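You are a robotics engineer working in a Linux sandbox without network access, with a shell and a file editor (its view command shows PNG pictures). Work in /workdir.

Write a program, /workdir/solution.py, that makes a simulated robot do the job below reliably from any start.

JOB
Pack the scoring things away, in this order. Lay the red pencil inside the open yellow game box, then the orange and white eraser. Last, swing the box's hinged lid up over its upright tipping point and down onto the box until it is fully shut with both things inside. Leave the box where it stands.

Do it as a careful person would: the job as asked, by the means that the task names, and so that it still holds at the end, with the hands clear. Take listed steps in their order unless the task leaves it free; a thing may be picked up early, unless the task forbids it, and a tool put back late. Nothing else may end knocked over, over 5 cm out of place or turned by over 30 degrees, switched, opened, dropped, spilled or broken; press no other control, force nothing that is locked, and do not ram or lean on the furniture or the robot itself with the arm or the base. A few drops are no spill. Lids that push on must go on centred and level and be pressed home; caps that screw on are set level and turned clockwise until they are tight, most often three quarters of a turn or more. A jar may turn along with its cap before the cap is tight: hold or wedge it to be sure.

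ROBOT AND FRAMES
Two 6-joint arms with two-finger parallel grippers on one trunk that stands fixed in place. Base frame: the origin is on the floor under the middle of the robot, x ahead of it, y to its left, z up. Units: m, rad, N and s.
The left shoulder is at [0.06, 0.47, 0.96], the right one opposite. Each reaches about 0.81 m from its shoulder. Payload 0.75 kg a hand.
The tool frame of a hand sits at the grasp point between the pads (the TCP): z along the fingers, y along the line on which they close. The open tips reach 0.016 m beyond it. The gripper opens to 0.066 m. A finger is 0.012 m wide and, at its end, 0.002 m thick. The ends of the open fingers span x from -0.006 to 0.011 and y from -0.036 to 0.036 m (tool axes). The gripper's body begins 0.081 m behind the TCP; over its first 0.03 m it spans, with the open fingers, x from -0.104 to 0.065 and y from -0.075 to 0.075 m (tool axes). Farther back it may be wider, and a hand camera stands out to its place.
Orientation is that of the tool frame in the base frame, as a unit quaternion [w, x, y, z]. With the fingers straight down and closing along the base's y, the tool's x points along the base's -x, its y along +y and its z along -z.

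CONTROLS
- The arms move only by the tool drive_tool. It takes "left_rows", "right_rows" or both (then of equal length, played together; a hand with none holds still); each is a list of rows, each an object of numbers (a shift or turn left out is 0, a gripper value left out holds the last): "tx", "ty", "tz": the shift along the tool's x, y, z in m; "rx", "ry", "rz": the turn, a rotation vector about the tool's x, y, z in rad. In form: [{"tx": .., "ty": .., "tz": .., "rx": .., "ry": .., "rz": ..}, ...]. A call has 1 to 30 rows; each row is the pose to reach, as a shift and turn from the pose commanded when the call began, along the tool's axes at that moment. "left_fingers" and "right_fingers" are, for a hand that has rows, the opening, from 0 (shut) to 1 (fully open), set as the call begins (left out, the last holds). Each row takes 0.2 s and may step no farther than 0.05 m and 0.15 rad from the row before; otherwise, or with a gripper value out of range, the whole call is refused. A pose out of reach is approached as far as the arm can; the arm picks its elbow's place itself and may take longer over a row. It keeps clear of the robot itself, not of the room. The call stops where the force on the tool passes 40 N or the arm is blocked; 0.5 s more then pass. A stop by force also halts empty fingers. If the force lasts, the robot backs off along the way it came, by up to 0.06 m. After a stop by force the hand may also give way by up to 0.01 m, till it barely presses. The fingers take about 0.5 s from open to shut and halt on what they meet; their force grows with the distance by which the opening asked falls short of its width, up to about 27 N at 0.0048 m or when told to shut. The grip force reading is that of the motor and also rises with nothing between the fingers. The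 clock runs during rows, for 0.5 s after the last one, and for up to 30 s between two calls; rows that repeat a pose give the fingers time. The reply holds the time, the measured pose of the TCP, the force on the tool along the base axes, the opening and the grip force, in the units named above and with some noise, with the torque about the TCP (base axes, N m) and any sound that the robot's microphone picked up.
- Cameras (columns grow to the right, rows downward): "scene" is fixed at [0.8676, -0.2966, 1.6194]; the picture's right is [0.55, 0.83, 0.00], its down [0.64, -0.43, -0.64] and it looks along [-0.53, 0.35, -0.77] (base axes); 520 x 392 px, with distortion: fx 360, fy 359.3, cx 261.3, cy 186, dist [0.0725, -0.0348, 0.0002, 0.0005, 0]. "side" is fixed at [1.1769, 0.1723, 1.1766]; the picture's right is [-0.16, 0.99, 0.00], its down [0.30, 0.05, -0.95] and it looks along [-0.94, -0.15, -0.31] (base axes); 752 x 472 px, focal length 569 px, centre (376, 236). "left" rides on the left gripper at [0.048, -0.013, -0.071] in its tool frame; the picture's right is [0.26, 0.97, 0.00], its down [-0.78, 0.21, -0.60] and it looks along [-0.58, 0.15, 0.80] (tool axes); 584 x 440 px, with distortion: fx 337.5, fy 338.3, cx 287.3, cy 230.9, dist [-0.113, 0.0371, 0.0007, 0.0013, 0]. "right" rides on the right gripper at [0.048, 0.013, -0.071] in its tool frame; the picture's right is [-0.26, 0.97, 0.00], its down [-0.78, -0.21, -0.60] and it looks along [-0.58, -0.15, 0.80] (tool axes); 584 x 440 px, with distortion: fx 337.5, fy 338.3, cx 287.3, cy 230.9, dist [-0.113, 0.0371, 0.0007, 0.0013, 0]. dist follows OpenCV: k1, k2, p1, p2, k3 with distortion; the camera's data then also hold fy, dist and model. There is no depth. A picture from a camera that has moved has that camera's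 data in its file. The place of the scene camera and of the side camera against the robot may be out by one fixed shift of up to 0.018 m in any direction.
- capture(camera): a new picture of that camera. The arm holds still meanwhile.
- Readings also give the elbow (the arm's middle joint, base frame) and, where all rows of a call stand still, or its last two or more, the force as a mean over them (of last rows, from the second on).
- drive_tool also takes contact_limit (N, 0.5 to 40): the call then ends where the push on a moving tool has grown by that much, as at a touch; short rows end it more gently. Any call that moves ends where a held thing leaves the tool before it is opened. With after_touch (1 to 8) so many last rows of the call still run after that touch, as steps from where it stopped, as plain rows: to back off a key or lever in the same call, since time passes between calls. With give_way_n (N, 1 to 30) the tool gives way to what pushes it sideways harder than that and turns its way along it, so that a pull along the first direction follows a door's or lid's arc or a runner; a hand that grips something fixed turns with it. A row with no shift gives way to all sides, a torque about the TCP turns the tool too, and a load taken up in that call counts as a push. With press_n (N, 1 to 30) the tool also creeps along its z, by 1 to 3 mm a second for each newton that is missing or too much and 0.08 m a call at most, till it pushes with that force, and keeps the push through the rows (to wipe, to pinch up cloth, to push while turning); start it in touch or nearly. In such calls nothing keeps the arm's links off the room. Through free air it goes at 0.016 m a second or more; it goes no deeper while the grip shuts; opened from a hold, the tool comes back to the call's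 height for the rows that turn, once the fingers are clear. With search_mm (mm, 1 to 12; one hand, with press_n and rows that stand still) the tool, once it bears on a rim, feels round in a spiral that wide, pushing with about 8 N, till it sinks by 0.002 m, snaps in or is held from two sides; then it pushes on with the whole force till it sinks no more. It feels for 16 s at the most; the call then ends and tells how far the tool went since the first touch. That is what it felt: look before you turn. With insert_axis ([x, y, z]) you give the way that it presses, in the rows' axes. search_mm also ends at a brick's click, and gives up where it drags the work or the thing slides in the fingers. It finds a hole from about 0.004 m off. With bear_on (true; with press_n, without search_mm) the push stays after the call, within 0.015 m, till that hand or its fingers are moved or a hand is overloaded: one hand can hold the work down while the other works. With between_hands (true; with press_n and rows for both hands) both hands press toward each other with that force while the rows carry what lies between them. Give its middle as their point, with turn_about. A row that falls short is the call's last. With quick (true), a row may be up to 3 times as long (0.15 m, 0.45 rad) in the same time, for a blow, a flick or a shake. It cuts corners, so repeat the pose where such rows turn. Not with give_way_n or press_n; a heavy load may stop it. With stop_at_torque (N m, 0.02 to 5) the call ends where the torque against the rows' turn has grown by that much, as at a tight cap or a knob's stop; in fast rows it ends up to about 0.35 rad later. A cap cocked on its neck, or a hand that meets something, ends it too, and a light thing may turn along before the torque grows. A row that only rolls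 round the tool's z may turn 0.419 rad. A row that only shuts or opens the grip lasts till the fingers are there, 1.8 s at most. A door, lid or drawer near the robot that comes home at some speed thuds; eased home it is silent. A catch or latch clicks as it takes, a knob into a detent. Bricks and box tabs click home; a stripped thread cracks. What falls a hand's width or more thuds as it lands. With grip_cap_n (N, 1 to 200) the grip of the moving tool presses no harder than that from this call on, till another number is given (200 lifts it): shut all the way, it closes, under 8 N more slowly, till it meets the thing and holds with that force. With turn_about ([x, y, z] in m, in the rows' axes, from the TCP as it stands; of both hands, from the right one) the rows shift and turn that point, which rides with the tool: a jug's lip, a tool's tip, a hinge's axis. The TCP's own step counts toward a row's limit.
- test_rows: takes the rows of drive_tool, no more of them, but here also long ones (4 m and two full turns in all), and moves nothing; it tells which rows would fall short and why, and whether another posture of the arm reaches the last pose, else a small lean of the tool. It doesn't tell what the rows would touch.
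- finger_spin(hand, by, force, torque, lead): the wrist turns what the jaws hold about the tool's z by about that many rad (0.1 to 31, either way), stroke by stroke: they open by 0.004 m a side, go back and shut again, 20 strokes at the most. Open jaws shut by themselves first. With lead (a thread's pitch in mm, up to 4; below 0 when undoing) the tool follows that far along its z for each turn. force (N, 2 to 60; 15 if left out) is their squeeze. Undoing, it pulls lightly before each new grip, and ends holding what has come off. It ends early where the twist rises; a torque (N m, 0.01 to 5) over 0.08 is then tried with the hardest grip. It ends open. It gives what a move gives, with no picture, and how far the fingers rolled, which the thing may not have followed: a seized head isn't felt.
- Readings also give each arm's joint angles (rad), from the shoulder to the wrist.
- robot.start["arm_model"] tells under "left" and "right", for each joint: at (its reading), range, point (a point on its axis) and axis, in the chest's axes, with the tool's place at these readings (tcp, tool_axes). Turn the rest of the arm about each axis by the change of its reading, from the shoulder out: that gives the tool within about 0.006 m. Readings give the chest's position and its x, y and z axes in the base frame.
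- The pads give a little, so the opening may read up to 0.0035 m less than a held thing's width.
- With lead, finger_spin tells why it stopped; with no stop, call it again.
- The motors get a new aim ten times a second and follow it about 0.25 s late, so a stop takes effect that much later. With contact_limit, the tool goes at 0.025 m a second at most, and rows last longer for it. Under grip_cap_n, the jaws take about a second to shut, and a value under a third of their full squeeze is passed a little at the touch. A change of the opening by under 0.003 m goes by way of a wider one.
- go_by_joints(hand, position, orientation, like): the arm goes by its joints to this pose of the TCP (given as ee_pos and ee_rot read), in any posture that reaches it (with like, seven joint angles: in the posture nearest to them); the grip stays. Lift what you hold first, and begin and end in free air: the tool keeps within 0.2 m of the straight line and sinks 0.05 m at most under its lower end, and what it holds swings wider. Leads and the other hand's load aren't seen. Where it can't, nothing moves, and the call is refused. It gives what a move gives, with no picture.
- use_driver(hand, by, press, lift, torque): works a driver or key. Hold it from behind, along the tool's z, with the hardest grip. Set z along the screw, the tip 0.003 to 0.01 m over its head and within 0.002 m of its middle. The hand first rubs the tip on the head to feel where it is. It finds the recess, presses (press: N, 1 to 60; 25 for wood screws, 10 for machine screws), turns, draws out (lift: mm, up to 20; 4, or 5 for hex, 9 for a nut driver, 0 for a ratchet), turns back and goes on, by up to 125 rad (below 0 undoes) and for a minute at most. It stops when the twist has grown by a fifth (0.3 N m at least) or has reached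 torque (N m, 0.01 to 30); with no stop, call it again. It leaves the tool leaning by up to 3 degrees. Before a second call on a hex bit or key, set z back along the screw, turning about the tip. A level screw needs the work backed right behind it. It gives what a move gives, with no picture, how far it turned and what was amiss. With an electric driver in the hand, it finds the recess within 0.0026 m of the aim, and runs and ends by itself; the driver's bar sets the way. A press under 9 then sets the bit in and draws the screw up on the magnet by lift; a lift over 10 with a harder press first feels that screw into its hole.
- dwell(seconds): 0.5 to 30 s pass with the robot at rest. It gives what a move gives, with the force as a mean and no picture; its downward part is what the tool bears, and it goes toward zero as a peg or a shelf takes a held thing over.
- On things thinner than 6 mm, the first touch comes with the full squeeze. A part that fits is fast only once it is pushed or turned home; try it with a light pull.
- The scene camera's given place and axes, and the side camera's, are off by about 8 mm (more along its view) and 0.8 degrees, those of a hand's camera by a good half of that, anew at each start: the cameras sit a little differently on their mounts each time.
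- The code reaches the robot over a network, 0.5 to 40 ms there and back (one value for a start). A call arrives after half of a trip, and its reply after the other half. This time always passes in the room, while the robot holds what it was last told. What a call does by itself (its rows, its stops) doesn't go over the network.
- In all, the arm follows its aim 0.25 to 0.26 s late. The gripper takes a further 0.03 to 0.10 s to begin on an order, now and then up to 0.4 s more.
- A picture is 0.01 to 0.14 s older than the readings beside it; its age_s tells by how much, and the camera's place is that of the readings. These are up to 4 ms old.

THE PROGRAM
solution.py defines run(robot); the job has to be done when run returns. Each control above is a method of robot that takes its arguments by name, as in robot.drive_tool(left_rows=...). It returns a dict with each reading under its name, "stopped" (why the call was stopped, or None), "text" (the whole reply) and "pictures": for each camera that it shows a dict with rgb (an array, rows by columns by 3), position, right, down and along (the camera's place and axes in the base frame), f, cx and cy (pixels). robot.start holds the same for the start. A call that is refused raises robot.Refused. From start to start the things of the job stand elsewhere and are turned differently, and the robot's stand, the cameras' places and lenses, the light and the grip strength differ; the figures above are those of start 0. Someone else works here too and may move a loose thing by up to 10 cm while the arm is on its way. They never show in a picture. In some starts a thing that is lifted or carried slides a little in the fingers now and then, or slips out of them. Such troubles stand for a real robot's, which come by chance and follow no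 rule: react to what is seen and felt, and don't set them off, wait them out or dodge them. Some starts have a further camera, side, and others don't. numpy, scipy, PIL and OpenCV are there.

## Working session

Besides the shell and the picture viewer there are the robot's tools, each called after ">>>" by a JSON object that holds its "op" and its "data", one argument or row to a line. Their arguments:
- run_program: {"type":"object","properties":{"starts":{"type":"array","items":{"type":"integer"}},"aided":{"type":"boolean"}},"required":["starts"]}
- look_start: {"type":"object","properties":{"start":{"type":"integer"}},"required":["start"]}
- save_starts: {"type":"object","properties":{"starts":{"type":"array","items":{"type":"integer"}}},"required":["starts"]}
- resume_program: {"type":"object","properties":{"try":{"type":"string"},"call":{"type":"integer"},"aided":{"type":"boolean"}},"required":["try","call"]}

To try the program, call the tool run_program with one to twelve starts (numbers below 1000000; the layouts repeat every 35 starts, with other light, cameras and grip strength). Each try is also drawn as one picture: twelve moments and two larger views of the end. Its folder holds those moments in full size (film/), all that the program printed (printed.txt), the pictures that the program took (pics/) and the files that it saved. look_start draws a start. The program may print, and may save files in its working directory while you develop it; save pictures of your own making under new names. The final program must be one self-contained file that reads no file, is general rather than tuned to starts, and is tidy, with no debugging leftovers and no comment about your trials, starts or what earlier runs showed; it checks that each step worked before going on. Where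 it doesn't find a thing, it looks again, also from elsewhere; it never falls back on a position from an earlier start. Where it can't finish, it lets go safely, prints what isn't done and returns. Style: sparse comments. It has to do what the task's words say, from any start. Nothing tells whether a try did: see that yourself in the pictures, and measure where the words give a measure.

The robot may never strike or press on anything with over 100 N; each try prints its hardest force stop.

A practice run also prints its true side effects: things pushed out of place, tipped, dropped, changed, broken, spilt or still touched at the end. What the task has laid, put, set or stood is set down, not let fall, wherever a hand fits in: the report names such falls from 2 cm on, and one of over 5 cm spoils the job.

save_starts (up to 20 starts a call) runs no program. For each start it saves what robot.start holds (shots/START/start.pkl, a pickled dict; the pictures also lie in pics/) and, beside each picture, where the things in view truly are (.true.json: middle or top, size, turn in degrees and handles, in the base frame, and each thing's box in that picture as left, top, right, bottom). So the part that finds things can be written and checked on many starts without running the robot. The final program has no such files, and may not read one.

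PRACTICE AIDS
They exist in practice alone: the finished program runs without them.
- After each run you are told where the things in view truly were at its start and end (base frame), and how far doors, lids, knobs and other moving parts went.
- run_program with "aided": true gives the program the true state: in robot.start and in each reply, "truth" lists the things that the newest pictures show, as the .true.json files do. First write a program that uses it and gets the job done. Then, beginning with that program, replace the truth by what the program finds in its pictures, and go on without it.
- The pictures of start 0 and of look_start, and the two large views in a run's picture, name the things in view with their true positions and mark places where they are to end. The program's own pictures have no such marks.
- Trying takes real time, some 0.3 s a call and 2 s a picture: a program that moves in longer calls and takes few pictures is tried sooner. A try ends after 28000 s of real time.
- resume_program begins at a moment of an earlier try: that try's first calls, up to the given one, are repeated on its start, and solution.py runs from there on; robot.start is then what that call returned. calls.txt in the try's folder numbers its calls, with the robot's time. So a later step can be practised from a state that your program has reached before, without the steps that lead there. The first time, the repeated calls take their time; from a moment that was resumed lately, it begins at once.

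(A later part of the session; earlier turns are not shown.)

```bash
cd /workdir; cat src/a_kin.py src/b_cam.py src/c_model.py src/d_edges.py
```

```text
import numpy as np
import cv2
from scipy.spatial.transform import Rotation

UP = np.array([0.0, 0.0, 1.0])
UPPER, FORE, HAND_LEN, CRANK = 0.3058, 0.3, 0.1998, 0.196
TOOL_AT_ZERO = np.array([[0.0, 0, 1], [0, 1, 0], [-1, 0, 0]])


def unit(v):
    v = np.asarray(v, float)
    return v / np.maximum(np.linalg.norm(v, axis=-1, keepdims=True), 1e-12)


def wrap(a):
    return (a + np.pi) % (2 * np.pi) - np.pi


def rot(vec):
    return Rotation.from_rotvec(vec).as_matrix()


def rotvec(R):
    return Rotation.from_matrix(R).as_rotvec()


def axis_rot(axis, a):
    a = np.asarray(a, float)
    i, j = (axis + 1) % 3, (axis + 2) % 3
    R = np.zeros(a.shape + (3, 3))
    R[..., axis, axis] = 1
    R[..., i, i] = R[..., j, j] = np.cos(a)
    R[..., j, i] = np.sin(a)
    R[..., i, j] = -np.sin(a)
    return R


def pose(R, p):
    R, p = np.asarray(R, float), np.asarray(p, float)
    T = np.zeros(np.broadcast_shapes(R.shape[:-2], p.shape[:-1]) + (4, 4))
    T[..., :3, :3], T[..., :3, 3], T[..., 3, 3] = R, p, 1
    return T


def inv(T):
    Rt = np.swapaxes(T[..., :3, :3], -1, -2)
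    return pose(Rt, -(Rt @ T[..., :3, 3:])[..., 0])


def apply(T, pts):
    return np.asarray(pts, float) @ np.swapaxes(T[..., :3, :3], -1, -2) + (
        T[..., None, :3, 3] if T.ndim > 2 else T[:3, 3])


def shifted(T, d):
    return pose(T[..., :3, :3], T[..., :3, 3] + d)


def between(A, B, s):
    turn = rotvec(A[:3, :3].T @ B[:3, :3])
    s = np.asarray(s, float)[..., None]
    return pose(A[:3, :3] @ rot(s * turn), A[:3, 3] + s * (B[:3, 3] - A[:3, 3]))


def gap(A, B):
    return np.linalg.norm(A[:3, 3] - B[:3, 3]), np.linalg.norm(rotvec(A[:3, :3].T @ B[:3, :3]))


class Chain:
    """Kinematics of one arm. Joints: waist, shoulder, elbow, roll, pitch, roll."""

    REAL = [0, 1, 3, 4, 5, 6]

    def __init__(self, start, side):
        model = start["arm_model"][side]
        self.shoulder = np.add(start["chest position"], model["point"][1])
        mirror = np.sign(model["axis"][0][2])
        self.sign = np.array([mirror, 1, 1, mirror, 1, mirror])
        self.low, self.high = np.array(model["range"])[self.REAL].T

    def from_reading(self, angles):
        return np.array(angles)[self.REAL] * self.sign

    def to_reading(self, q):
        return [float(a) for a in np.insert(q * self.sign, 2, 0.0)]

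    def links(self, q):
        """Tool pose, elbow and wrist."""
        yaw = axis_rot(2, q[..., 0])
        elbow = self.shoulder + UPPER * (yaw @ axis_rot(1, q[..., 1] + CRANK))[..., 2]
        fore = yaw @ axis_rot(1, q[..., 1] + q[..., 2] - np.pi / 2)
        wrist = elbow + FORE * fore[..., 0]
        R = fore @ axis_rot(0, q[..., 3]) @ axis_rot(1, q[..., 4]) @ axis_rot(0, q[..., 5]) @ TOOL_AT_ZERO
        return pose(R, wrist + HAND_LEN * R[..., 2]), elbow, wrist

    def fk(self, q):
        return self.links(q)[0]

    def ik(self, T, flip=False):
        """Elbow-up joints for a pose, and how far they stay within reach and range (below 0: not)."""
        w = T[..., :3, 3] - HAND_LEN * T[..., :3, 2] - self.shoulder
        r, d = np.hypot(w[..., 0], w[..., 1]), np.linalg.norm(w, axis=-1)
        bend = np.arccos(np.clip((d * d - UPPER ** 2 - FORE ** 2) / (2 * UPPER * FORE), -1, 1))
        q0 = np.arctan2(w[..., 1], w[..., 0])
        q1 = np.arctan2(r, w[..., 2]) - np.arctan2(FORE * np.sin(bend), UPPER + FORE * np.cos(bend)) - CRANK
        q2 = bend + CRANK
        fore = axis_rot(2, q0) @ axis_rot(1, q1 + q2 - np.pi / 2)
        M = np.swapaxes(fore, -1, -2) @ T[..., :3, :3] @ TOOL_AT_ZERO.T
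        s = np.where(flip, -1.0, 1.0)
        q3 = np.arctan2(s * M[..., 1, 0], -s * M[..., 2, 0])
        q4 = s * np.arccos(np.clip(M[..., 0, 0], -1, 1))
        q5 = np.arctan2(s * M[..., 0, 1], s * M[..., 0, 2])
        q = np.stack([q0, q1, q2, q3, q4, q5], -1)
        room = np.minimum(q - self.low, self.high - q).min(-1)
        return q, np.minimum(room, 10 * (UPPER + FORE - d))


class View:
    """A picture with its lens and its camera's pose."""

    def __init__(self, pic):
        self.rgb = pic["rgb"]
        self.h, self.w = self.rgb.shape[:2]
        self.f = np.array([pic["f"], pic.get("fy", pic["f"])])
        self.c = np.array([pic["cx"], pic["cy"]])
        self.dist = np.array(pic.get("dist", np.zeros(5)), float)
        axes = np.stack([pic["right"], pic["down"], pic["along"]], 1)
        self.T = pose(Rotation.from_matrix(axes).as_matrix(), pic["position"])

    def project(self, pts, T=None):
        """Pixels of base-frame points, and whether each lies in the picture."""
        T = self.T if T is None else T
        p = (pts - T[:3, 3]) @ T[:3, :3]
        z = np.maximum(p[..., 2], 1e-3)
        x, y = p[..., 0] / z, p[..., 1] / z
        r2 = x * x + y * y
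        near = r2 < 2.0
        r2 = np.minimum(r2, 2.0)
        k1, k2, p1, p2, k3 = self.dist
        k = 1 + r2 * (k1 + r2 * (k2 + r2 * k3))
        u = (x * k + 2 * p1 * x * y + p2 * (r2 + 2 * x * x)) * self.f[0] + self.c[0]
        v = (y * k + 2 * p2 * x * y + p1 * (r2 + 2 * y * y)) * self.f[1] + self.c[1]
        seen = near & (p[..., 2] > 0.01) & (u > 1) & (u < self.w - 2) & (v > 1) & (v < self.h - 2)
        return np.stack([u, v], -1), seen

    def rays(self, px):
        K = np.array([[self.f[0], 0, self.c[0]], [0, self.f[1], self.c[1]], [0, 0, 1]])
        n = cv2.undistortPointsIter(np.asarray(px, float).reshape(-1, 1, 2), K, self.dist, None, None,
                                    (cv2.TERM_CRITERIA_COUNT, 20, 0)).reshape(-1, 2)
        return unit(np.c_[n, np.ones(len(n))]) @ self.T[:3, :3].T

    def on_plane(self, px, z):
        d = self.rays(px)
        return self.T[:3, 3] + d * ((z - self.T[2, 3]) / np.minimum(d[:, 2], -1e-3))[:, None]


TABLE = 0.74
BOX_L, BOX_W, BOX_H, WALL = 0.28, 0.2, 0.036, 0.003
HINGE_Z, LID_L, LID_T, FLAP, FLAP_AT = 0.037, 0.28, 0.002, 0.02, 0.275
WIDE_OPEN = np.radians(150)
MAX_GAP, TIP_Z, PAD_X = 0.066, 0.016, 0.0022


def lid_frame(angle):
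    """Lid in the box's frame: x from the hinge to the free edge, z out of its printed face."""
    return pose(axis_rot(1, -np.asarray(angle)), [0, 0, HINGE_Z])


def finger_balls(opening):
    balls = []
    for s in (1, -1):
        for t in (0.015, 0.08, 0.16, 0.25, 0.35, 0.47, 0.6, 0.75, 0.88, 1.0):
            r = 0.0012 + 0.009 * t
            for k in (1, -1):
                balls.append([PAD_X + k * (0.004 + 0.023 * t - r), s * (opening / 2 + 0.007 * t + r),
                              TIP_Z - 0.068 * t, r])
        balls += [[x, s * (opening / 2 + 0.016), -0.068, 0.012] for x in (-0.008, 0.01)]
    return np.array(balls)


def body_balls(side):
    s = -1 if side == "left" else 1
    balls = [[x, y, -0.088, 0.016] for x in (-0.011, 0.009) for y in np.linspace(-0.064, 0.064, 7)]
    balls += [[-0.08, y, -0.114, 0.029] for y in (-0.007, 0.007)]
    balls += [[0, 0, -0.118, 0.032], [-0.045, 0, -0.125, 0.02], [0.053, s * 0.014, -0.081, 0.014],
              [0.033, s * 0.007, -0.088, 0.008], [0, 0, -0.155, 0.042], [0, 0, -HAND_LEN, 0.042]]
    return np.array(balls)


def slab(T, low, high):
    low, high = np.array(low, float), np.array(high, float)
    return T @ pose(np.eye(3), (low + high) / 2), (high - low) / 2


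def slab_distance(pts, solid):
    T, half = solid
    d = np.abs((pts - T[:3, 3]) @ T[:3, :3]) - half
    out = np.maximum(d, 0)
    return np.sqrt(np.einsum("...i,...i", out, out)) + np.minimum(d.max(-1), 0)


def wall_slabs(B):
    w = BOX_W / 2
    return [slab(B, [0, -w, 0], [WALL, w, BOX_H]), slab(B, [BOX_L - WALL, -w, 0], [BOX_L, w, BOX_H]),
            slab(B, [0, -w, 0], [BOX_L, WALL - w, BOX_H]), slab(B, [0, w - WALL, 0], [BOX_L, w, BOX_H])]


def lid_slabs(B, angle):
    T, w = B @ lid_frame(angle), BOX_W / 2
    return [slab(T, [0, -w, -LID_T / 2], [LID_L, w, LID_T / 2]),
            slab(T, [LID_L - 0.007, 0.004 - w, -FLAP], [LID_L - 0.003, w - 0.004, 0])]


STAND = slab(np.eye(4), [-0.3, -0.62, 0.78], [0.17, 0.62, 0.833])


def lookup(img, px):
    """Bilinear samples of an image at any array of pixel places."""
    flat = np.asarray(px, np.float32).reshape(-1, 2)
    n = len(flat)
    flat = np.concatenate([flat, np.zeros((-n % 1024 if n else 1024, 2), np.float32)]).reshape(-1, 1024, 2)
    out = cv2.remap(img, flat, None, cv2.INTER_LINEAR, borderMode=cv2.BORDER_REPLICATE)
    return out.reshape((-1,) + img.shape[2:])[:n].reshape(px.shape[:-1] + img.shape[2:])


def blur(img, sigma):
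    return cv2.GaussianBlur(img, (0, 0), sigma)


def grown(mask, px):
    return cv2.dilate(mask.astype(np.uint8), cv2.getStructuringElement(cv2.MORPH_ELLIPSE, (2 * px + 1,) * 2)) > 0


def ramp(x, a, b):
    return np.clip((x - a) / (b - a), 0, 1)


def log_colour(view):
    return blur(np.log(view.rgb.astype(np.float32) + 20), 0.7)


def yellowness(view):
    r, g, b = np.moveaxis(blur(view.rgb.astype(np.float32), 1.0), -1, 0) + 4
    return (ramp(1 - b / g, 0.15, 0.35) * ramp(g / r, 0.5, 0.6) * ramp(g / r, 1.15, 1.05) * ramp(r, 25, 45)).astype(np.float32)


def edge_field(img, weight):
    """Edge directions as doubled angles, of near unit length on any clear edge."""
    gx, gy = cv2.Sobel(img, -1, 1, 0, scale=0.125), cv2.Sobel(img, -1, 0, 1, scale=0.125)
    xx, yy, xy = (gx * gx).sum(-1), (gy * gy).sum(-1), (gx * gy).sum(-1)
    return (np.stack([xx - yy, 2 * xy], -1) * (weight / (xx + yy + 0.04 ** 2))[..., None]).astype(np.float32)


def edge_normals(view, pts, along, T=None):
    px, seen = view.project(pts, T)
    t = unit(view.project(pts + 0.002 * along, T)[0] - px)
    return px, np.stack([-t[..., 1], t[..., 0]], -1), seen


def field_score(field, px, n):
    f = lookup(field, px)
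    return f[..., 0] * (n[..., 0] ** 2 - n[..., 1] ** 2) + f[..., 1] * 2 * n[..., 0] * n[..., 1]


def nearest_edges(img, px, n, spread, faint=0.02):
    """For each point, the offset along its normal to the likeliest image edge, and its weight."""
    reach = int(np.ceil(2.5 * spread)) + 2
    s = np.arange(-reach, reach + 1)
    t = np.stack([n[:, 1], -n[:, 0]], -1)
    grid = px[:, None, None] + s[:, None, None] * n[:, None, None] + np.arange(-3, 4, 1.5)[:, None] * t[:, None, None]
    profile = lookup(img, grid).mean(2)
    m = np.linalg.norm(profile[:, 2:] - profile[:, :-2], axis=-1) / 2
    a, b, c = m[:, :-2], m[:, 1:-1], m[:, 2:]
    at = s[2:-2] + np.clip((a - c) / np.minimum(2 * (a + c - 2 * b), -1e-9), -0.5, 0.5)
    strength = np.where((b >= a) & (b > c), b * b / (b * b + faint ** 2), 0)
    like = strength * (0.6 + 0.4 * b / (b + 4 * faint)) * np.exp(-0.5 * (at / spread) ** 2)
    k = like.argmax(1)
    i = np.arange(len(k))
    return at[i, k], like[i, k]


def along_segments(segments, count):
    a, b = np.array(segments, float).transpose(1, 0, 2)
    s = (np.arange(count) + 0.5) / count
    return (a[:, None] + s[:, None] * (b - a)[:, None]).reshape(-1, 3), np.repeat(unit(b - a), count, 0)


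def ring(x0, x1, w, z):
    c = [[x0, -w, z], [x1, -w, z], [x1, w, z], [x0, w, z]]
    return [(c[i], c[(i + 1) % 4]) for i in range(4)]


def blocked(eye, pts, solids):
    """Whether the line of sight to each point passes through one of the solids."""
    out = np.zeros(np.broadcast_shapes(np.shape(eye), pts.shape)[:-1], bool)
    for T, half in solids:
        o = (eye - T[:3, 3]) @ T[:3, :3]
        d = (pts - T[:3, 3]) @ T[:3, :3] - o
        d = np.where(np.abs(d) < 1e-9, 1e-9, d)
        half = half - 0.0003
        a, b = (-half - o) / d, (half - o) / d
        enter, leave = np.minimum(a, b).max(-1), np.maximum(a, b).min(-1)
        out |= (enter < leave) & (enter < 1) & (leave > 0)
    return out


def box_edges(count):
    """Points and directions on the edges of the tray and of the lid, each in its own frame."""
    w = BOX_W / 2
    tray = ring(0, BOX_L, w, BOX_H) + ring(0, BOX_L, w, 0) + ring(WALL, BOX_L - WALL, w - WALL, WALL)
    lid = ring(0, LID_L, w, -LID_T / 2)[:3] + ring(0, LID_L, w, LID_T / 2)[:3]
    lid += [([FLAP_AT, 0.008 - w, -FLAP], [FLAP_AT, w - 0.008, -FLAP])]
    return along_segments(tray, count), along_segments(lid, count)


def box_points(edges, B, angle):
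    L = B @ lid_frame(angle)
    (tp, td), (lp, ld) = edges
    return np.r_[apply(B, tp), apply(L, lp)], np.r_[td @ B[:3, :3].T, ld @ L[:3, :3].T]
```

```bash
cd /workdir; cat dev/common.py dev/truth.py dev/devlib.py dev/fit0.py dev/fit2.py
```

```text
import pickle,itertools,sys,glob,json,time
sys.path.insert(0,'/workdir/dev')
from truth import *
from scipy.optimize import least_squares
for _f in sorted(glob.glob('/workdir/src/*.py')): exec(compile(open(_f).read(),_f,'exec'))
def rd(e,k):
    w,x,y,z=e[k+'_ee_rot']; return pose(Rotation.from_quat([x,y,z,w]).as_matrix(),e[k+'_ee_pos'])
def bgr(rgb,g=0.7,S=1):
    im=(255*(rgb[:,:,::-1]/255.)**g).astype(np.uint8)
    return np.ascontiguousarray(im) if S==1 else cv2.resize(im,None,fx=S,fy=S,interpolation=cv2.INTER_CUBIC)
def seg(im,v,a,b,col=(0,255,0),S=1,T=None):
    p,ok=v.project(np.linspace(a,b,20),T); p=(p+0.5)*S-0.5
    for i in range(19):
        if ok[i] and ok[i+1]: cv2.line(im,tuple((p[i]*16).astype(int)),tuple((p[i+1]*16).astype(int)),col,1,cv2.LINE_AA,4)
def cuboid(im,v,lo,hi,M=np.eye(4),**k):
    P=apply(M,np.array(list(itertools.product(*zip(lo,hi)))))
    for i in range(8):
        for b in(1,2,4):
            if not i&b: seg(im,v,P[i],P[i|b],**k)
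def sheet(ims,n,path='/workdir/dev/z.png',size=None):
    size=size or ims[0].shape[1::-1]
    ims=[cv2.resize(i,size,interpolation=cv2.INTER_AREA) for i in ims]
    while len(ims)%n: ims.append(ims[0]*0)
    cv2.imwrite(path,np.vstack([np.hstack(ims[i:i+n]) for i in range(0,len(ims),n)]))
def trueB(t):
    c,a=boxpose(t); R=axis_rot(2,a); return pose(R,np.r_[c,0.74]-0.14*R[:,0])

def runlog(d):
    D=pickle.load(open(d+'/log.pkl','rb'))
    for e in D['log']:
        if 'file' in e: e['pic']['rgb']=np.ascontiguousarray(cv2.imread(d+'/'+e['file'])[:,:,::-1])
    return D
import pickle,json,numpy as np,glob
def load(s):
    return pickle.load(open(f'/workdir/shots/{s}/start.pkl','rb'))
def truth(s):
    t={}
    for f in glob.glob(f'/workdir/shots/{s}/pics/*.true.json'):
        for x in json.load(open(f))['things']: t.setdefault(x['name'],{}).update(x)
    return t
def boxpose(t):
    b=t['game box'];l=t['game box lid']
    c=np.array(b.get('top',b.get('centre')))[:2]
    h=np.array(l['handles'][0])[:2]
    u=(c-h)/np.linalg.norm(c-h)
    return c,np.arctan2(u[1],u[0])
import pickle, time, os, sys
class Dev:
    def __init__(s, robot):
        s.r=robot; s.last=dict(robot.start); s.ch={k:Chain(robot.start,k) for k in('left','right')}
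        s.cmd={k:s.read(k) for k in('left','right')}; s.log=[]
    def read(s,k):
        w,x,y,z=s.last[k+'_ee_rot']; return pose(Rotation.from_quat([x,y,z,w]).as_matrix(),s.last[k+'_ee_pos'])
    def upd(s,r):
        s.last.update(r)
        if r.get('stopped'): print('STOPPED',r['stopped'])
        return r
    def joints(s,k,T,flip=False,like=None):
        q,room=s.ch[k].ik(T,flip)
        x,y,z,w=Rotation.from_matrix(T[:3,:3]).as_quat()
        r=s.upd(s.r.go_by_joints(hand=k,position=T[:3,3].tolist(),orientation=[w,x,y,z],like=s.ch[k].to_reading(q)))
        s.cmd[k]=T; return r
    def path(s,k,Ts,step=0.02,ang=0.1,fingers=None,hold=0,**kw):
        L=[];A=s.cmd[k]
        for B in Ts:
            d,a=gap(A,B); n=max(1,int(np.ceil(max(d/step,a/ang))))
            L+=list(between(A,B,np.arange(1,n+1)/n)); A=B
        L+=[L[-1]]*hold
        for i in range(0,len(L),30):
            rows=[]
            for T in L[i:i+30]:
                D=inv(s.cmd[k])@T; v=np.r_[D[:3,3],rotvec(D[:3,:3])]
                rows.append(dict(zip(('tx','ty','tz','rx','ry','rz'),map(float,v))))
            a={k+'_rows':rows}
            if fingers is not None: a[k+'_fingers']=fingers
            r=s.upd(s.r.drive_tool(**a,**kw)); s.cmd[k]=L[i:i+30][-1]
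        return r
    def cap(s,cam,tag=None):
        r=s.upd(s.r.capture(camera=cam))
        e={k:v for k,v in s.last.items() if k not in('pictures','arm_model')}
        e['pic']=r['pictures'][cam]; e['cam']=cam; e['tag']=tag; e['cmd']=dict(s.cmd); e['pic']=dict(e['pic']); e['file']=f'c{len(s.log):03d}.png'
        cv2.imwrite(e['file'],e['pic'].pop('rgb')[:,:,::-1]); s.log.append(e)
        return r
    def save(s): pickle.dump({'start':dict(s.r.start),'log':s.log},open('log.pkl','wb'))
def frame(z,y,p):
    z=unit(z); y=unit(np.asarray(y,float)-np.dot(y,z)*z); return pose(np.stack([np.cross(y,z),y,z],1),p)
def thing(r,name):
    out={}
    for t in r['truth'] if isinstance(r['truth'],list) else r['truth']['things']:
        if t['name']==name: out.update(t)
    return out
def boxframe(r):
    l=thing(r,'game box lid'); b=thing(r,'game box'); c=np.array(b.get('top',b.get('centre')))[:2]; h=np.array(l['handles'][0])[:2]
    u=unit(np.r_[c-h,0]); return pose(np.stack([u,np.cross(UP,u),UP],1),np.r_[c-0.14*u[:2],0.74])
exec(open('/workdir/dev/common.py').read())
def finger_mask(v,M,opening,grow=14):
    m=np.zeros((v.h,v.w),np.uint8); b=finger_balls(opening)
    for s in(1,-1):
        f=b[(b[:,1]*s>0)&(b[:,2]>-0.056)]; P=np.concatenate([f[:,:3]+f[:,3:]*d for d in np.r_[np.eye(3),-np.eye(3)]])
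        c=(P-M[:3,3])@M[:3,:3]; px=c[:,:2]/np.maximum(c[:,2:],0.004)*v.f*0.95+v.c
        cv2.fillConvexPoly(m,cv2.convexHull(px.astype(np.int32)),1)
    return grown(m,grow)
def nudge(T,x): return T@pose(rot(x[:3]),x[3:6])
def fit_cam(v,B,mask,ang=WIDE_OPEN):
    img=log_colour(v); Y=yellowness(v); F=edge_field(img,cv2.dilate(Y,np.ones((5,5)))*~mask)
    P,Dn=box_points(box_edges(24),B,ang); sol=wall_slabs(B)+lid_slabs(B,ang)
    vis=~blocked(v.T[:3,3],P,sol); P0,D0=P[vis][::2],Dn[vis][::2]
    Fb=blur(F,3); g=np.radians(np.arange(-7,7.1,0.7)); R=np.array([[a,b,c] for a in g for b in g for c in np.radians([-4,-2,0,2,4])])
    sc=[]
    for r in R:
        px,n,ok=edge_normals(v,P0,D0,nudge(v.T,np.r_[r,0,0,0])); sc.append((field_score(Fb,px,n)*ok).sum())
    sc=np.array(sc); best=None
    for _ in range(3):
        i=sc.argmax(); x=np.r_[R[i],0,0,0]; sc[np.linalg.norm((R-R[i])[:,:2],axis=1)<0.03]=-1e9
        sig=np.r_[[0.06]*3,[0.012]*3]
        for spread in(6,5,4,3,3,2,2,1.5,1.5,1,1):
            T=nudge(v.T,x); px,n,ok=edge_normals(v,P,Dn,T); ok&=~blocked(T[:3,3],P,sol); ok&=lookup(mask.astype(np.float32),px)<0.5
            px,n,Q=px[ok],n[ok],P[ok]; d,w=nearest_edges(img,px,n,spread)
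            J=np.stack([((v.project(Q,nudge(v.T,x+1e-5*e))[0]-px)*n).sum(1)/1e-5 for e in np.eye(6)],1)
            H=J.T@(J*w[:,None])/spread**2; x=x+np.linalg.solve(H+np.diag(sig**-2),J.T@(w*d)/spread**2-x/sig**2)
        s=w.sum()-0.3*len(w)
        if best is None or s>best[0]: best=(s,x,w.mean(),H,np.flatnonzero(ok),px+n*d[:,None],n,w)
    return best
if __name__=='__main__':
    out={}
    for s in (0,4,14,16):
        D=pickle.load(open(f'runs/006_start{s}/log.pkl','rb')); B=trueB(truth(s)); ims=[]
        for i,e in enumerate(D['log'][:-1]):
            v=View(e['pic']); k=e['cam']; M=inv(rd(e,k))@v.T; mask=finger_mask(v,M,0.066)
            r=fit_cam(v,B,mask); out[s,i]=r; T=nudge(v.T,r[1])
            im=bgr(v.rgb,0.8); im[mask]//=2; P,_=box_points(box_edges(24),B,WIDE_OPEN)
            for p,w in zip(v.project(P[r[4]],T)[0],r[7]): cv2.circle(im,tuple(np.round(p).astype(int)),1,(0,int(255*min(1,w*1.3)),int(255*(1-w))),-1)
            cv2.putText(im,f'{i} {r[2]:.2f}',(5,25),0,0.8,(255,255,0),2); ims.append(im)
        print(s,np.round([out[s,i][2] for i in range(len(ims))],2)); sheet(ims[::3][:16],4,f'dev/f{s}.png',size=(486,366))
    pickle.dump(out,open('dev/fit0.pkl','wb'))
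exec(open('/workdir/dev/fit0.py').read().split("if __name__")[0])
def box_edges(count):
    w=0.1
    tray=ring(0,0.28,w,0.0347)+ring(0,0.28,w,0)+ring(0.0023,0.2777,w-0.0023,0.0047)
    lid=ring(0,0.2855,0.1005,-0.0005)[:3]+[([0.2805,-0.09,-0.0145],[0.2805,0.09,-0.0145])]
    return along_segments(tray,count),along_segments(lid,count)
def fit_cam(v,B,mask,ang=WIDE_OPEN):
    img=log_colour(v); Y=yellowness(v); F=edge_field(img,cv2.dilate(Y,np.ones((5,5)))*~mask)
    P,Dn=box_points(box_edges(32),B,ang); sol=wall_slabs(B)+[slab(B@lid_frame(ang),[0.003,-0.098,-0.0003],[0.28,0.098,0.0004])]
    Pv=P+0.003*unit(v.T[:3,3]-P)
    vis=~blocked(v.T[:3,3],Pv,sol); P0,D0=P[vis][::2],Dn[vis][::2]
    Fb=blur(F,3); g=np.radians(np.arange(-7,7.1,0.7)); R=np.array([[a,b,c] for a in g for b in g for c in np.radians([-4,-2,0,2,4])])
    px,n,_=edge_normals(v,P0,D0); c=((P0-v.T[:3,3])@v.T[:3,:3]); keep=c[:,2]>0.6*np.linalg.norm(c,axis=1); c=c[keep]; n=n[keep]
    px,ok=v.project(c@rot(R),np.eye(4)); sc=(field_score(Fb,px,n)*ok).sum(1); best=None; mf=mask.astype(np.float32)
    for _ in range(4):
        i=sc.argmax(); x=np.r_[R[i],0,0,0]; sc[np.linalg.norm((R-R[i])[:,:2],axis=1)<0.03]=-1e9
        sig=np.r_[[0.06]*3,[0.012]*3]
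        for spread in(8,6,5,4,3,3,2,2,1.5,1.5,1.2,1.2):
            T=nudge(v.T,x); px,n,ok=edge_normals(v,P,Dn,T); ok&=~blocked(T[:3,3],Pv,sol); ok&=lookup(mf,px)<0.5
            px,n,Q=px[ok],n[ok],P[ok]; d,w=nearest_edges(img,px,n,spread)
            J=np.stack([((v.project(Q,nudge(v.T,x+1e-5*e))[0]-px)*n).sum(1)/1e-5 for e in np.eye(6)],1)
            H=J.T@(J*w[:,None])/spread**2; x=x+np.linalg.solve(H+np.diag(sig**-2),J.T@(w*d)/spread**2-x/sig**2)
        s=w.sum()-0.3*len(w)
        if best is None or s>best[0]: best=(s,x,w.mean(),H,np.flatnonzero(ok),px+n*d[:,None],n,w)
    return best
if __name__=='__main__':
  for s in map(int,sys.argv[1:]):
    D=runlog(f'runs/007_start{s}'); B=trueB(truth(s)); out=[]
    for i,e in enumerate(D['log'][:-1]):
        if e['tag']=='fingers': continue
        v=View(e['pic']); k=e['cam']; M=inv(rd(e,k))@v.T; mask=finger_mask(v,M,0.066,20)
        r=fit_cam(v,B,mask); c=Chain(D['start'],k)
        out.append(dict(k=k,i=i,C=v.T,x=r[1],w=r[2],H=r[3],n=len(r[7]),T=rd(e,k),q=c.ik(rd(e,k))[0],cmd=e['cmd'][k],B=B,tag=e['tag']))
    print(s,np.round([o['w'] for o in out],2)); pickle.dump(out,open(f'dev/cal{s}.pkl','wb'))
```

```bash
cd /workdir; cat dev/t6.py dev/e2.py dev/e3.py dev/lay.py; cat shots/0/pics/000_scene.true.json; ls pics start0/pics
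```

```text
exec(open('/workdir/dev/fit0.py').read().split("if __name__")[0])
np.set_printoptions(precision=1,suppress=True,linewidth=220)
def axes(c,q):
    T,el,wr=c.links(q); yaw=axis_rot(2,q[0]); fore=yaw@axis_rot(1,q[1]+q[2]-np.pi/2)
    return T,np.array([UP,yaw[:,1],yaw[:,1],fore[:,0],(fore@axis_rot(0,q[3]))[:,1],T[:3,2]]),np.array([c.shoulder,c.shoulder,el,wr,wr,wr])
def load_t(c,q):
    T,A,P=axes(c,q); _,el,wr=c.links(q)
    ms=[(0.8,c.shoulder+0.7*(el-c.shoulder),1),(0.75,el+0.6*(wr-el),2),(0.8,apply(T,[-0.012,0,-0.11]),5)]
    return np.array([sum(m*9.81*np.cross(p-P[j],-UP)@A[j] for m,p,last in ms if j<=last) for j in range(6)])
def twist(C,a,p):  # unit turn about axis a through p -> camera-frame nudge
    return np.r_[C[:3,:3].T@a,C[:3,:3].T@np.cross(a,C[:3,3]-p)]
def blocks(c,o,prev):
    T,A,P=axes(c,o['q']); C=o['C']; J=np.stack([twist(C,a,p) for a,p in zip(A,P)],1); tau=load_t(c,o['q'])
    qc=c.ik(o['cmd'])[0]; sg=np.sign(qc-prev) if prev is not None else np.zeros(6)
    b={}
    b['off']=(J,[0.03]*6); b['mount']=(np.eye(6),[0.006]*3+[0.003]*3)
    b['box']=(np.stack([twist(C,UP,o['B'][:3,3])]+[np.r_[0,0,0,C[:3,:3].T@e] for e in np.eye(3)],1),[0.003,0.0005,0.0005,0.001])
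    b['base']=(np.stack([twist(C,e,c.shoulder) for e in np.eye(3)]+[np.r_[0,0,0,C[:3,:3].T@e] for e in np.eye(3)],1),[0.01]*3+[0.005]*3)
    b['flex']=(J*tau,[1e-6,0.005,0.01,0.03,0.03,0.1])
    b['gsign']=(J*np.tanh(tau/np.array([1,.1,.1,.03,.03,.01])),[1e-6,1e-6,1e-6,0.01,0.01,0.01])
    b['dir']=(J*sg,[0.005]*6)
    b['len']=(np.stack([np.r_[0,0,0,C[:3,:3].T@e] for e in (unit(P[2]-P[1]),A[3],A[5])],1),[0.003]*3)
    b['scale']=(J*(o['q']-[0,0.5,1.3,0,1.2,0]),[0.01]*6)
    b['harm']=(np.c_[J*np.sin(o['q']),J*np.cos(o['q'])],[0.01]*12)
    b['toolrot']=(np.stack([twist(C,e,T[:3,3]) for e in T[:3,:3].T],1),[0.03]*3)
    b['worldrot']=(np.stack([twist(C,e,T[:3,3]) for e in np.eye(3)],1),[0.03]*3)
    return b
S=[]
for s in (0,12,14,16,23,26):
    O=pickle.load(open(f'dev/cal{s}.pkl','rb')); st=load(s)
    for k in('left','right'):
        c=Chain(st,k); prev=None; L=[]
        for o in O:
            if o['k']!=k: continue
            o['b']=blocks(c,o,prev); prev=c.ik(o['cmd'])[0]; o['tau']=load_t(c,o['q'])
            o['cov']=np.linalg.inv(o['H']+np.eye(6))*1.0+np.diag([0.001]*3+[0.0003]*3)**2
            if o['w']>0.6: L.append(o)
        S.append((s,k,L))
def fit(names,show=False):
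    tot=0; R=[];ll=0
    for s,k,L in S:
        A=np.concatenate([np.concatenate([o['b'][n][0] for n in names],1) for o in L]); sg=np.concatenate([L[0]['b'][n][1] for n in names]); y=np.concatenate([o['x'] for o in L])
        from scipy.linalg import block_diag
        N=block_diag(*[o['cov'] for o in L]); K=A*sg**2@A.T+N; al=np.linalg.solve(K,y); th=sg**2*(A.T@al); ll+=y@al+np.linalg.slogdet(K)[1]
        Ki=np.linalg.inv(K)
        for i,o in enumerate(L):
            sl=slice(6*i,6*i+6); r=np.linalg.solve(Ki[sl,sl],al[sl]); p=apply(inv(o['C']),o['T'][:3,3])
            if np.trace(o['cov'][3:,3:])<0.002**2: R.append(np.r_[np.degrees(r[:3]),1e3*o['C'][:3,:3]@(r[3:]+np.cross(r[:3],p))])
        if show:
            i=0;out=f'{s} {k[0]}'
            for n in names: m=len(L[0]['b'][n][1]); out+=f' {n}{(th[i:i+m]*1e3).round().astype(int)}'; i+=m
            print(out)
    print(names,'nll',round(ll/2),'LOO rms',np.sqrt(np.mean(np.square(R),0)).round(2).tolist())
if __name__=='__main__':
  base=['off','mount','box']
  fit(base,True)
  for n in ('base','flex','gsign','dir','len','scale','harm','toolrot','worldrot'): fit(base+[n])
  fit(base+['base','flex','gsign','dir','len','scale','harm','toolrot','worldrot'])
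def run(robot):
    D=Dev(robot); B=boxframe(robot.start)
    def fork(th,r=0.2,out=0.0,tilt=30):
        th=np.radians(th); e=np.array([np.cos(th),0,np.sin(th)]); t=np.radians(tilt)
        d=np.array([0,np.cos(t),-np.sin(t)]); y=-np.cross(e,d)
        return B@frame(d,y,[0,-0.1,0.037]+r*e+d*(0.01-out))
    for th in (150,120,90,60,30,5): print(th,*D.ch['right'].ik(fork(th)))
    def st(tag):
        r=D.cap('side',tag); b=thing(r,'game box')
        print(tag,'lid',thing(r,'game box lid').get('now'),b.get('top',b.get('centre')),b.get('yaw'),'err',(D.read('right')[:3,3]-D.cmd['right'][:3,3]).round(4),D.last['right_ft_force'],D.last['time_s'])
    D.joints('right',shifted(fork(150,out=0.07),[0,0,0.05]))
    D.path('right',[fork(150,out=0.07)]); D.cap('right','pre')
    D.path('right',[fork(150)],step=0.01); D.cap('right','in'); st('in')
    now=150
    for th in (130,110,100,90,80,70,50,30):
        D.path('right',[D.cmd['right']],fingers=0.25,hold=3)
        r=D.path('right',[fork(a) for a in np.arange(now,th-1,-2.5)]); now=th
        st(f'{th} narrow')
        r=D.path('right',[D.cmd['right']],fingers=1,hold=8); st(f'{th} wide')
        print([l for l in r['text'].split('\n') if 'sound' in l or 'hear' in l])
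    D.path('right',[fork(30,tilt=40)])
    D.path('right',[shifted(fork(a,tilt=40),[0,0,0.03]) for a in np.arange(30,3,-2.5)]); st('low'); D.cap('right','low')
    r=D.path('right',[D.cmd['right']@pose(np.eye(3),[0,0,-0.06])],step=0.004); print(r['text']); st('out'); D.cap('right','out')
    D.upd(robot.dwell(seconds=3)); st('end'); D.cap('scene')
    D.save()
def run(robot):
    D=Dev(robot); B=boxframe(robot.start); rng=np.random.default_rng(int(abs(B[0,3])*1e5))
    MM={k:inv(D.read(k))@View(robot.start['pictures'][k]).T for k in('left','right')}
    sol=[STAND]+wall_slabs(B)+lid_slabs(B,WIDE_OPEN); inner=slab(B,[-0.05,-0.16,-1],[0.34,0.16,1])
    def clear(k,q):
        T,el,wr=D.ch[k].links(q); b=np.r_[finger_balls(0.066),body_balls(k)]
        P=np.concatenate([apply(T,b[:,:3])]+[(wr+(el-wr)*s)[:,None] for s in(.25,.5,.75)],1); r=np.r_[b[:,3],[0.035]*3]
        d=np.minimum(P[...,2]-0.745-np.clip(slab_distance(P,inner),0,0.08),np.hypot(P[...,0]-0.06,abs(P[...,1])-0.47)-0.1+np.maximum(P[...,2]-1.0,0))
        for s in sol: d=np.minimum(d,slab_distance(P,s))
        return (d-r).min()
    def goq(k,q):
        q0=D.ch[k].ik(D.cmd[k])[0]; n=int(np.abs(q-q0).max()/0.07)+2
        Q=q0+(q-q0)*np.linspace(0,1,n)[1:,None]
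        if clear(k,Q)<0.035: return False
        D.path(k,list(D.ch[k].fk(Q)),step=0.045,ang=0.14,hold=1); return True
    home={k:D.ch[k].fk(np.array([s*0.3,-0.34,1.585,0,1.6,0])) for k,s in(('left',1),('right',-1))}
    for k in home: D.joints(k,home[k])
    for k in('left','right'):
        M=MM[k]; n=0
        for it in range(20000):
            tgt=apply(B,[rng.uniform(-0.03,0.15),rng.uniform(-.05,.05),0.04]); az=rng.uniform(0,6.28); el=rng.uniform(0.5,1.5)
            d=-np.array([np.cos(az)*np.cos(el),np.sin(az)*np.cos(el),np.sin(el)])
            C=frame(d,rng.normal(size=3),tgt-d*(rng.uniform(0.25,0.42) if n%2 else rng.uniform(0.15,0.25)))@pose(axis_rot(0,-0.15),[0,0,0]); T=C@inv(M)
            q,room=D.ch[k].ik(T)
            if room<0.15 or q[4]<0.3 or abs(q[3])>1.6: continue
            if not goq(k,q): continue
            D.cap(k,'big'); n+=1
            if n%5==0:
                q2=q+rng.normal(size=6)*0.05
                if goq(k,q2): D.cap(k,'small')
            if n>=16: break
        for f in (0.55,0.2,1.0):
            D.path(k,[D.cmd[k]],fingers=f,hold=4); D.cap(k,'fingers')
        print(k,n,goq(k,D.ch[k].ik(home[k])[0]))
        if gap(D.cmd[k],home[k])[0]>0.01: D.path(k,[shifted(D.cmd[k],[0,0,0.15])]); D.joints(k,home[k])
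    D.cap('scene'); D.save()
import sys; sys.path.insert(0,'dev')
from truth import *
import cv2
tiles=[]
for s in range(35):
    t=truth(s); c,a=boxpose(t)
    u=np.array([np.cos(a),np.sin(a)]);v=np.array([-u[1],u[0]])
    piv=c-0.14*u
    im=np.full((260,340,3),255,np.uint8)
    P=lambda p:(int(170-p[1]*280),int(245-p[0]*280))
    def poly(ps,col): cv2.polylines(im,[np.array([P(p) for p in ps])],True,col,1,cv2.LINE_AA)
    poly([piv+0.1*v,piv-0.1*v,piv-0.1*v+0.28*u,piv+0.1*v+0.28*u],(0,120,200))
    poly([piv+0.1*v,piv-0.1*v,piv-0.1*v-0.242*u,piv+0.1*v-0.242*u],(150,150,150))
    out=f'{s} a={np.degrees(a):.0f}'
    for n,L,col in(('pencil',0.172,(0,0,255)),('eraser',0.062,(255,0,0))):
        p=np.array(t[n]['centre'][:2]);y=np.radians(t[n]['yaw']);d=np.array([np.cos(y),np.sin(y)])
        cv2.line(im,P(p-d*L/2),P(p+d*L/2),col,2 if n=='pencil' else 5)
        out+=f' | {n} back={-(p-piv)@u:.3f} side={(p-piv)@v:.3f} rel={np.degrees(y-a)%180:.0f}'
    print(out)
    for y in(0.47,-0.47): cv2.circle(im,P((0.06,y)),5,(0,0,0),-1); cv2.circle(im,P((0.06,y)),int(0.606*280),(200,220,200),1)
    cv2.putText(im,str(s),(5,20),0,0.6,(0,0,0),2); cv2.rectangle(im,(0,0),(339,259),(0,0,0),1)
    tiles.append(im)
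tiles.append(tiles[0]*0)
cv2.imwrite('dev/lay.png',np.vstack([np.hstack(tiles[i:i+6]) for i in range(0,36,6)]))
{"time_s": 0.0, "things": [{"name": "pencil", "centre": [0.521, -0.299, 0.744], "size": [0.172, 0.008, 0.008], "yaw": -90.0, "tilt": 0, "foot_top_z": [0.74, 0.748], "box": [148, 307, 217, 353]}, {"name": "game box", "top": [0.475, -0.082, 0.743], "size": [0.188, 0.268], "yaw": 87.0}, {"name": "eraser", "centre": [0.543, 0.094, 0.746], "size": [0.062, 0.022, 0.012], "yaw": -127.0, "tilt": 0, "foot_top_z": [0.74, 0.752], "box": [308, 245, 333, 256]}, {"name": "game box lid", "centre": [0.209, -0.066, 0.85], "handles": [[0.094, -0.059, 0.916]], "moves": "turns", "axis": [-0.06, -1.0, 0.0], "pivot": [0.335, -0.073, 0.777], "now": 150.0, "shut_open": [0.0, 150.0], "box": [150, 120, 258, 236]}]}pics:

start0/pics:
000_left.json
000_left.png
000_right.json
000_right.png
000_scene.json
000_scene.png
000_side.json
000_side.png
```

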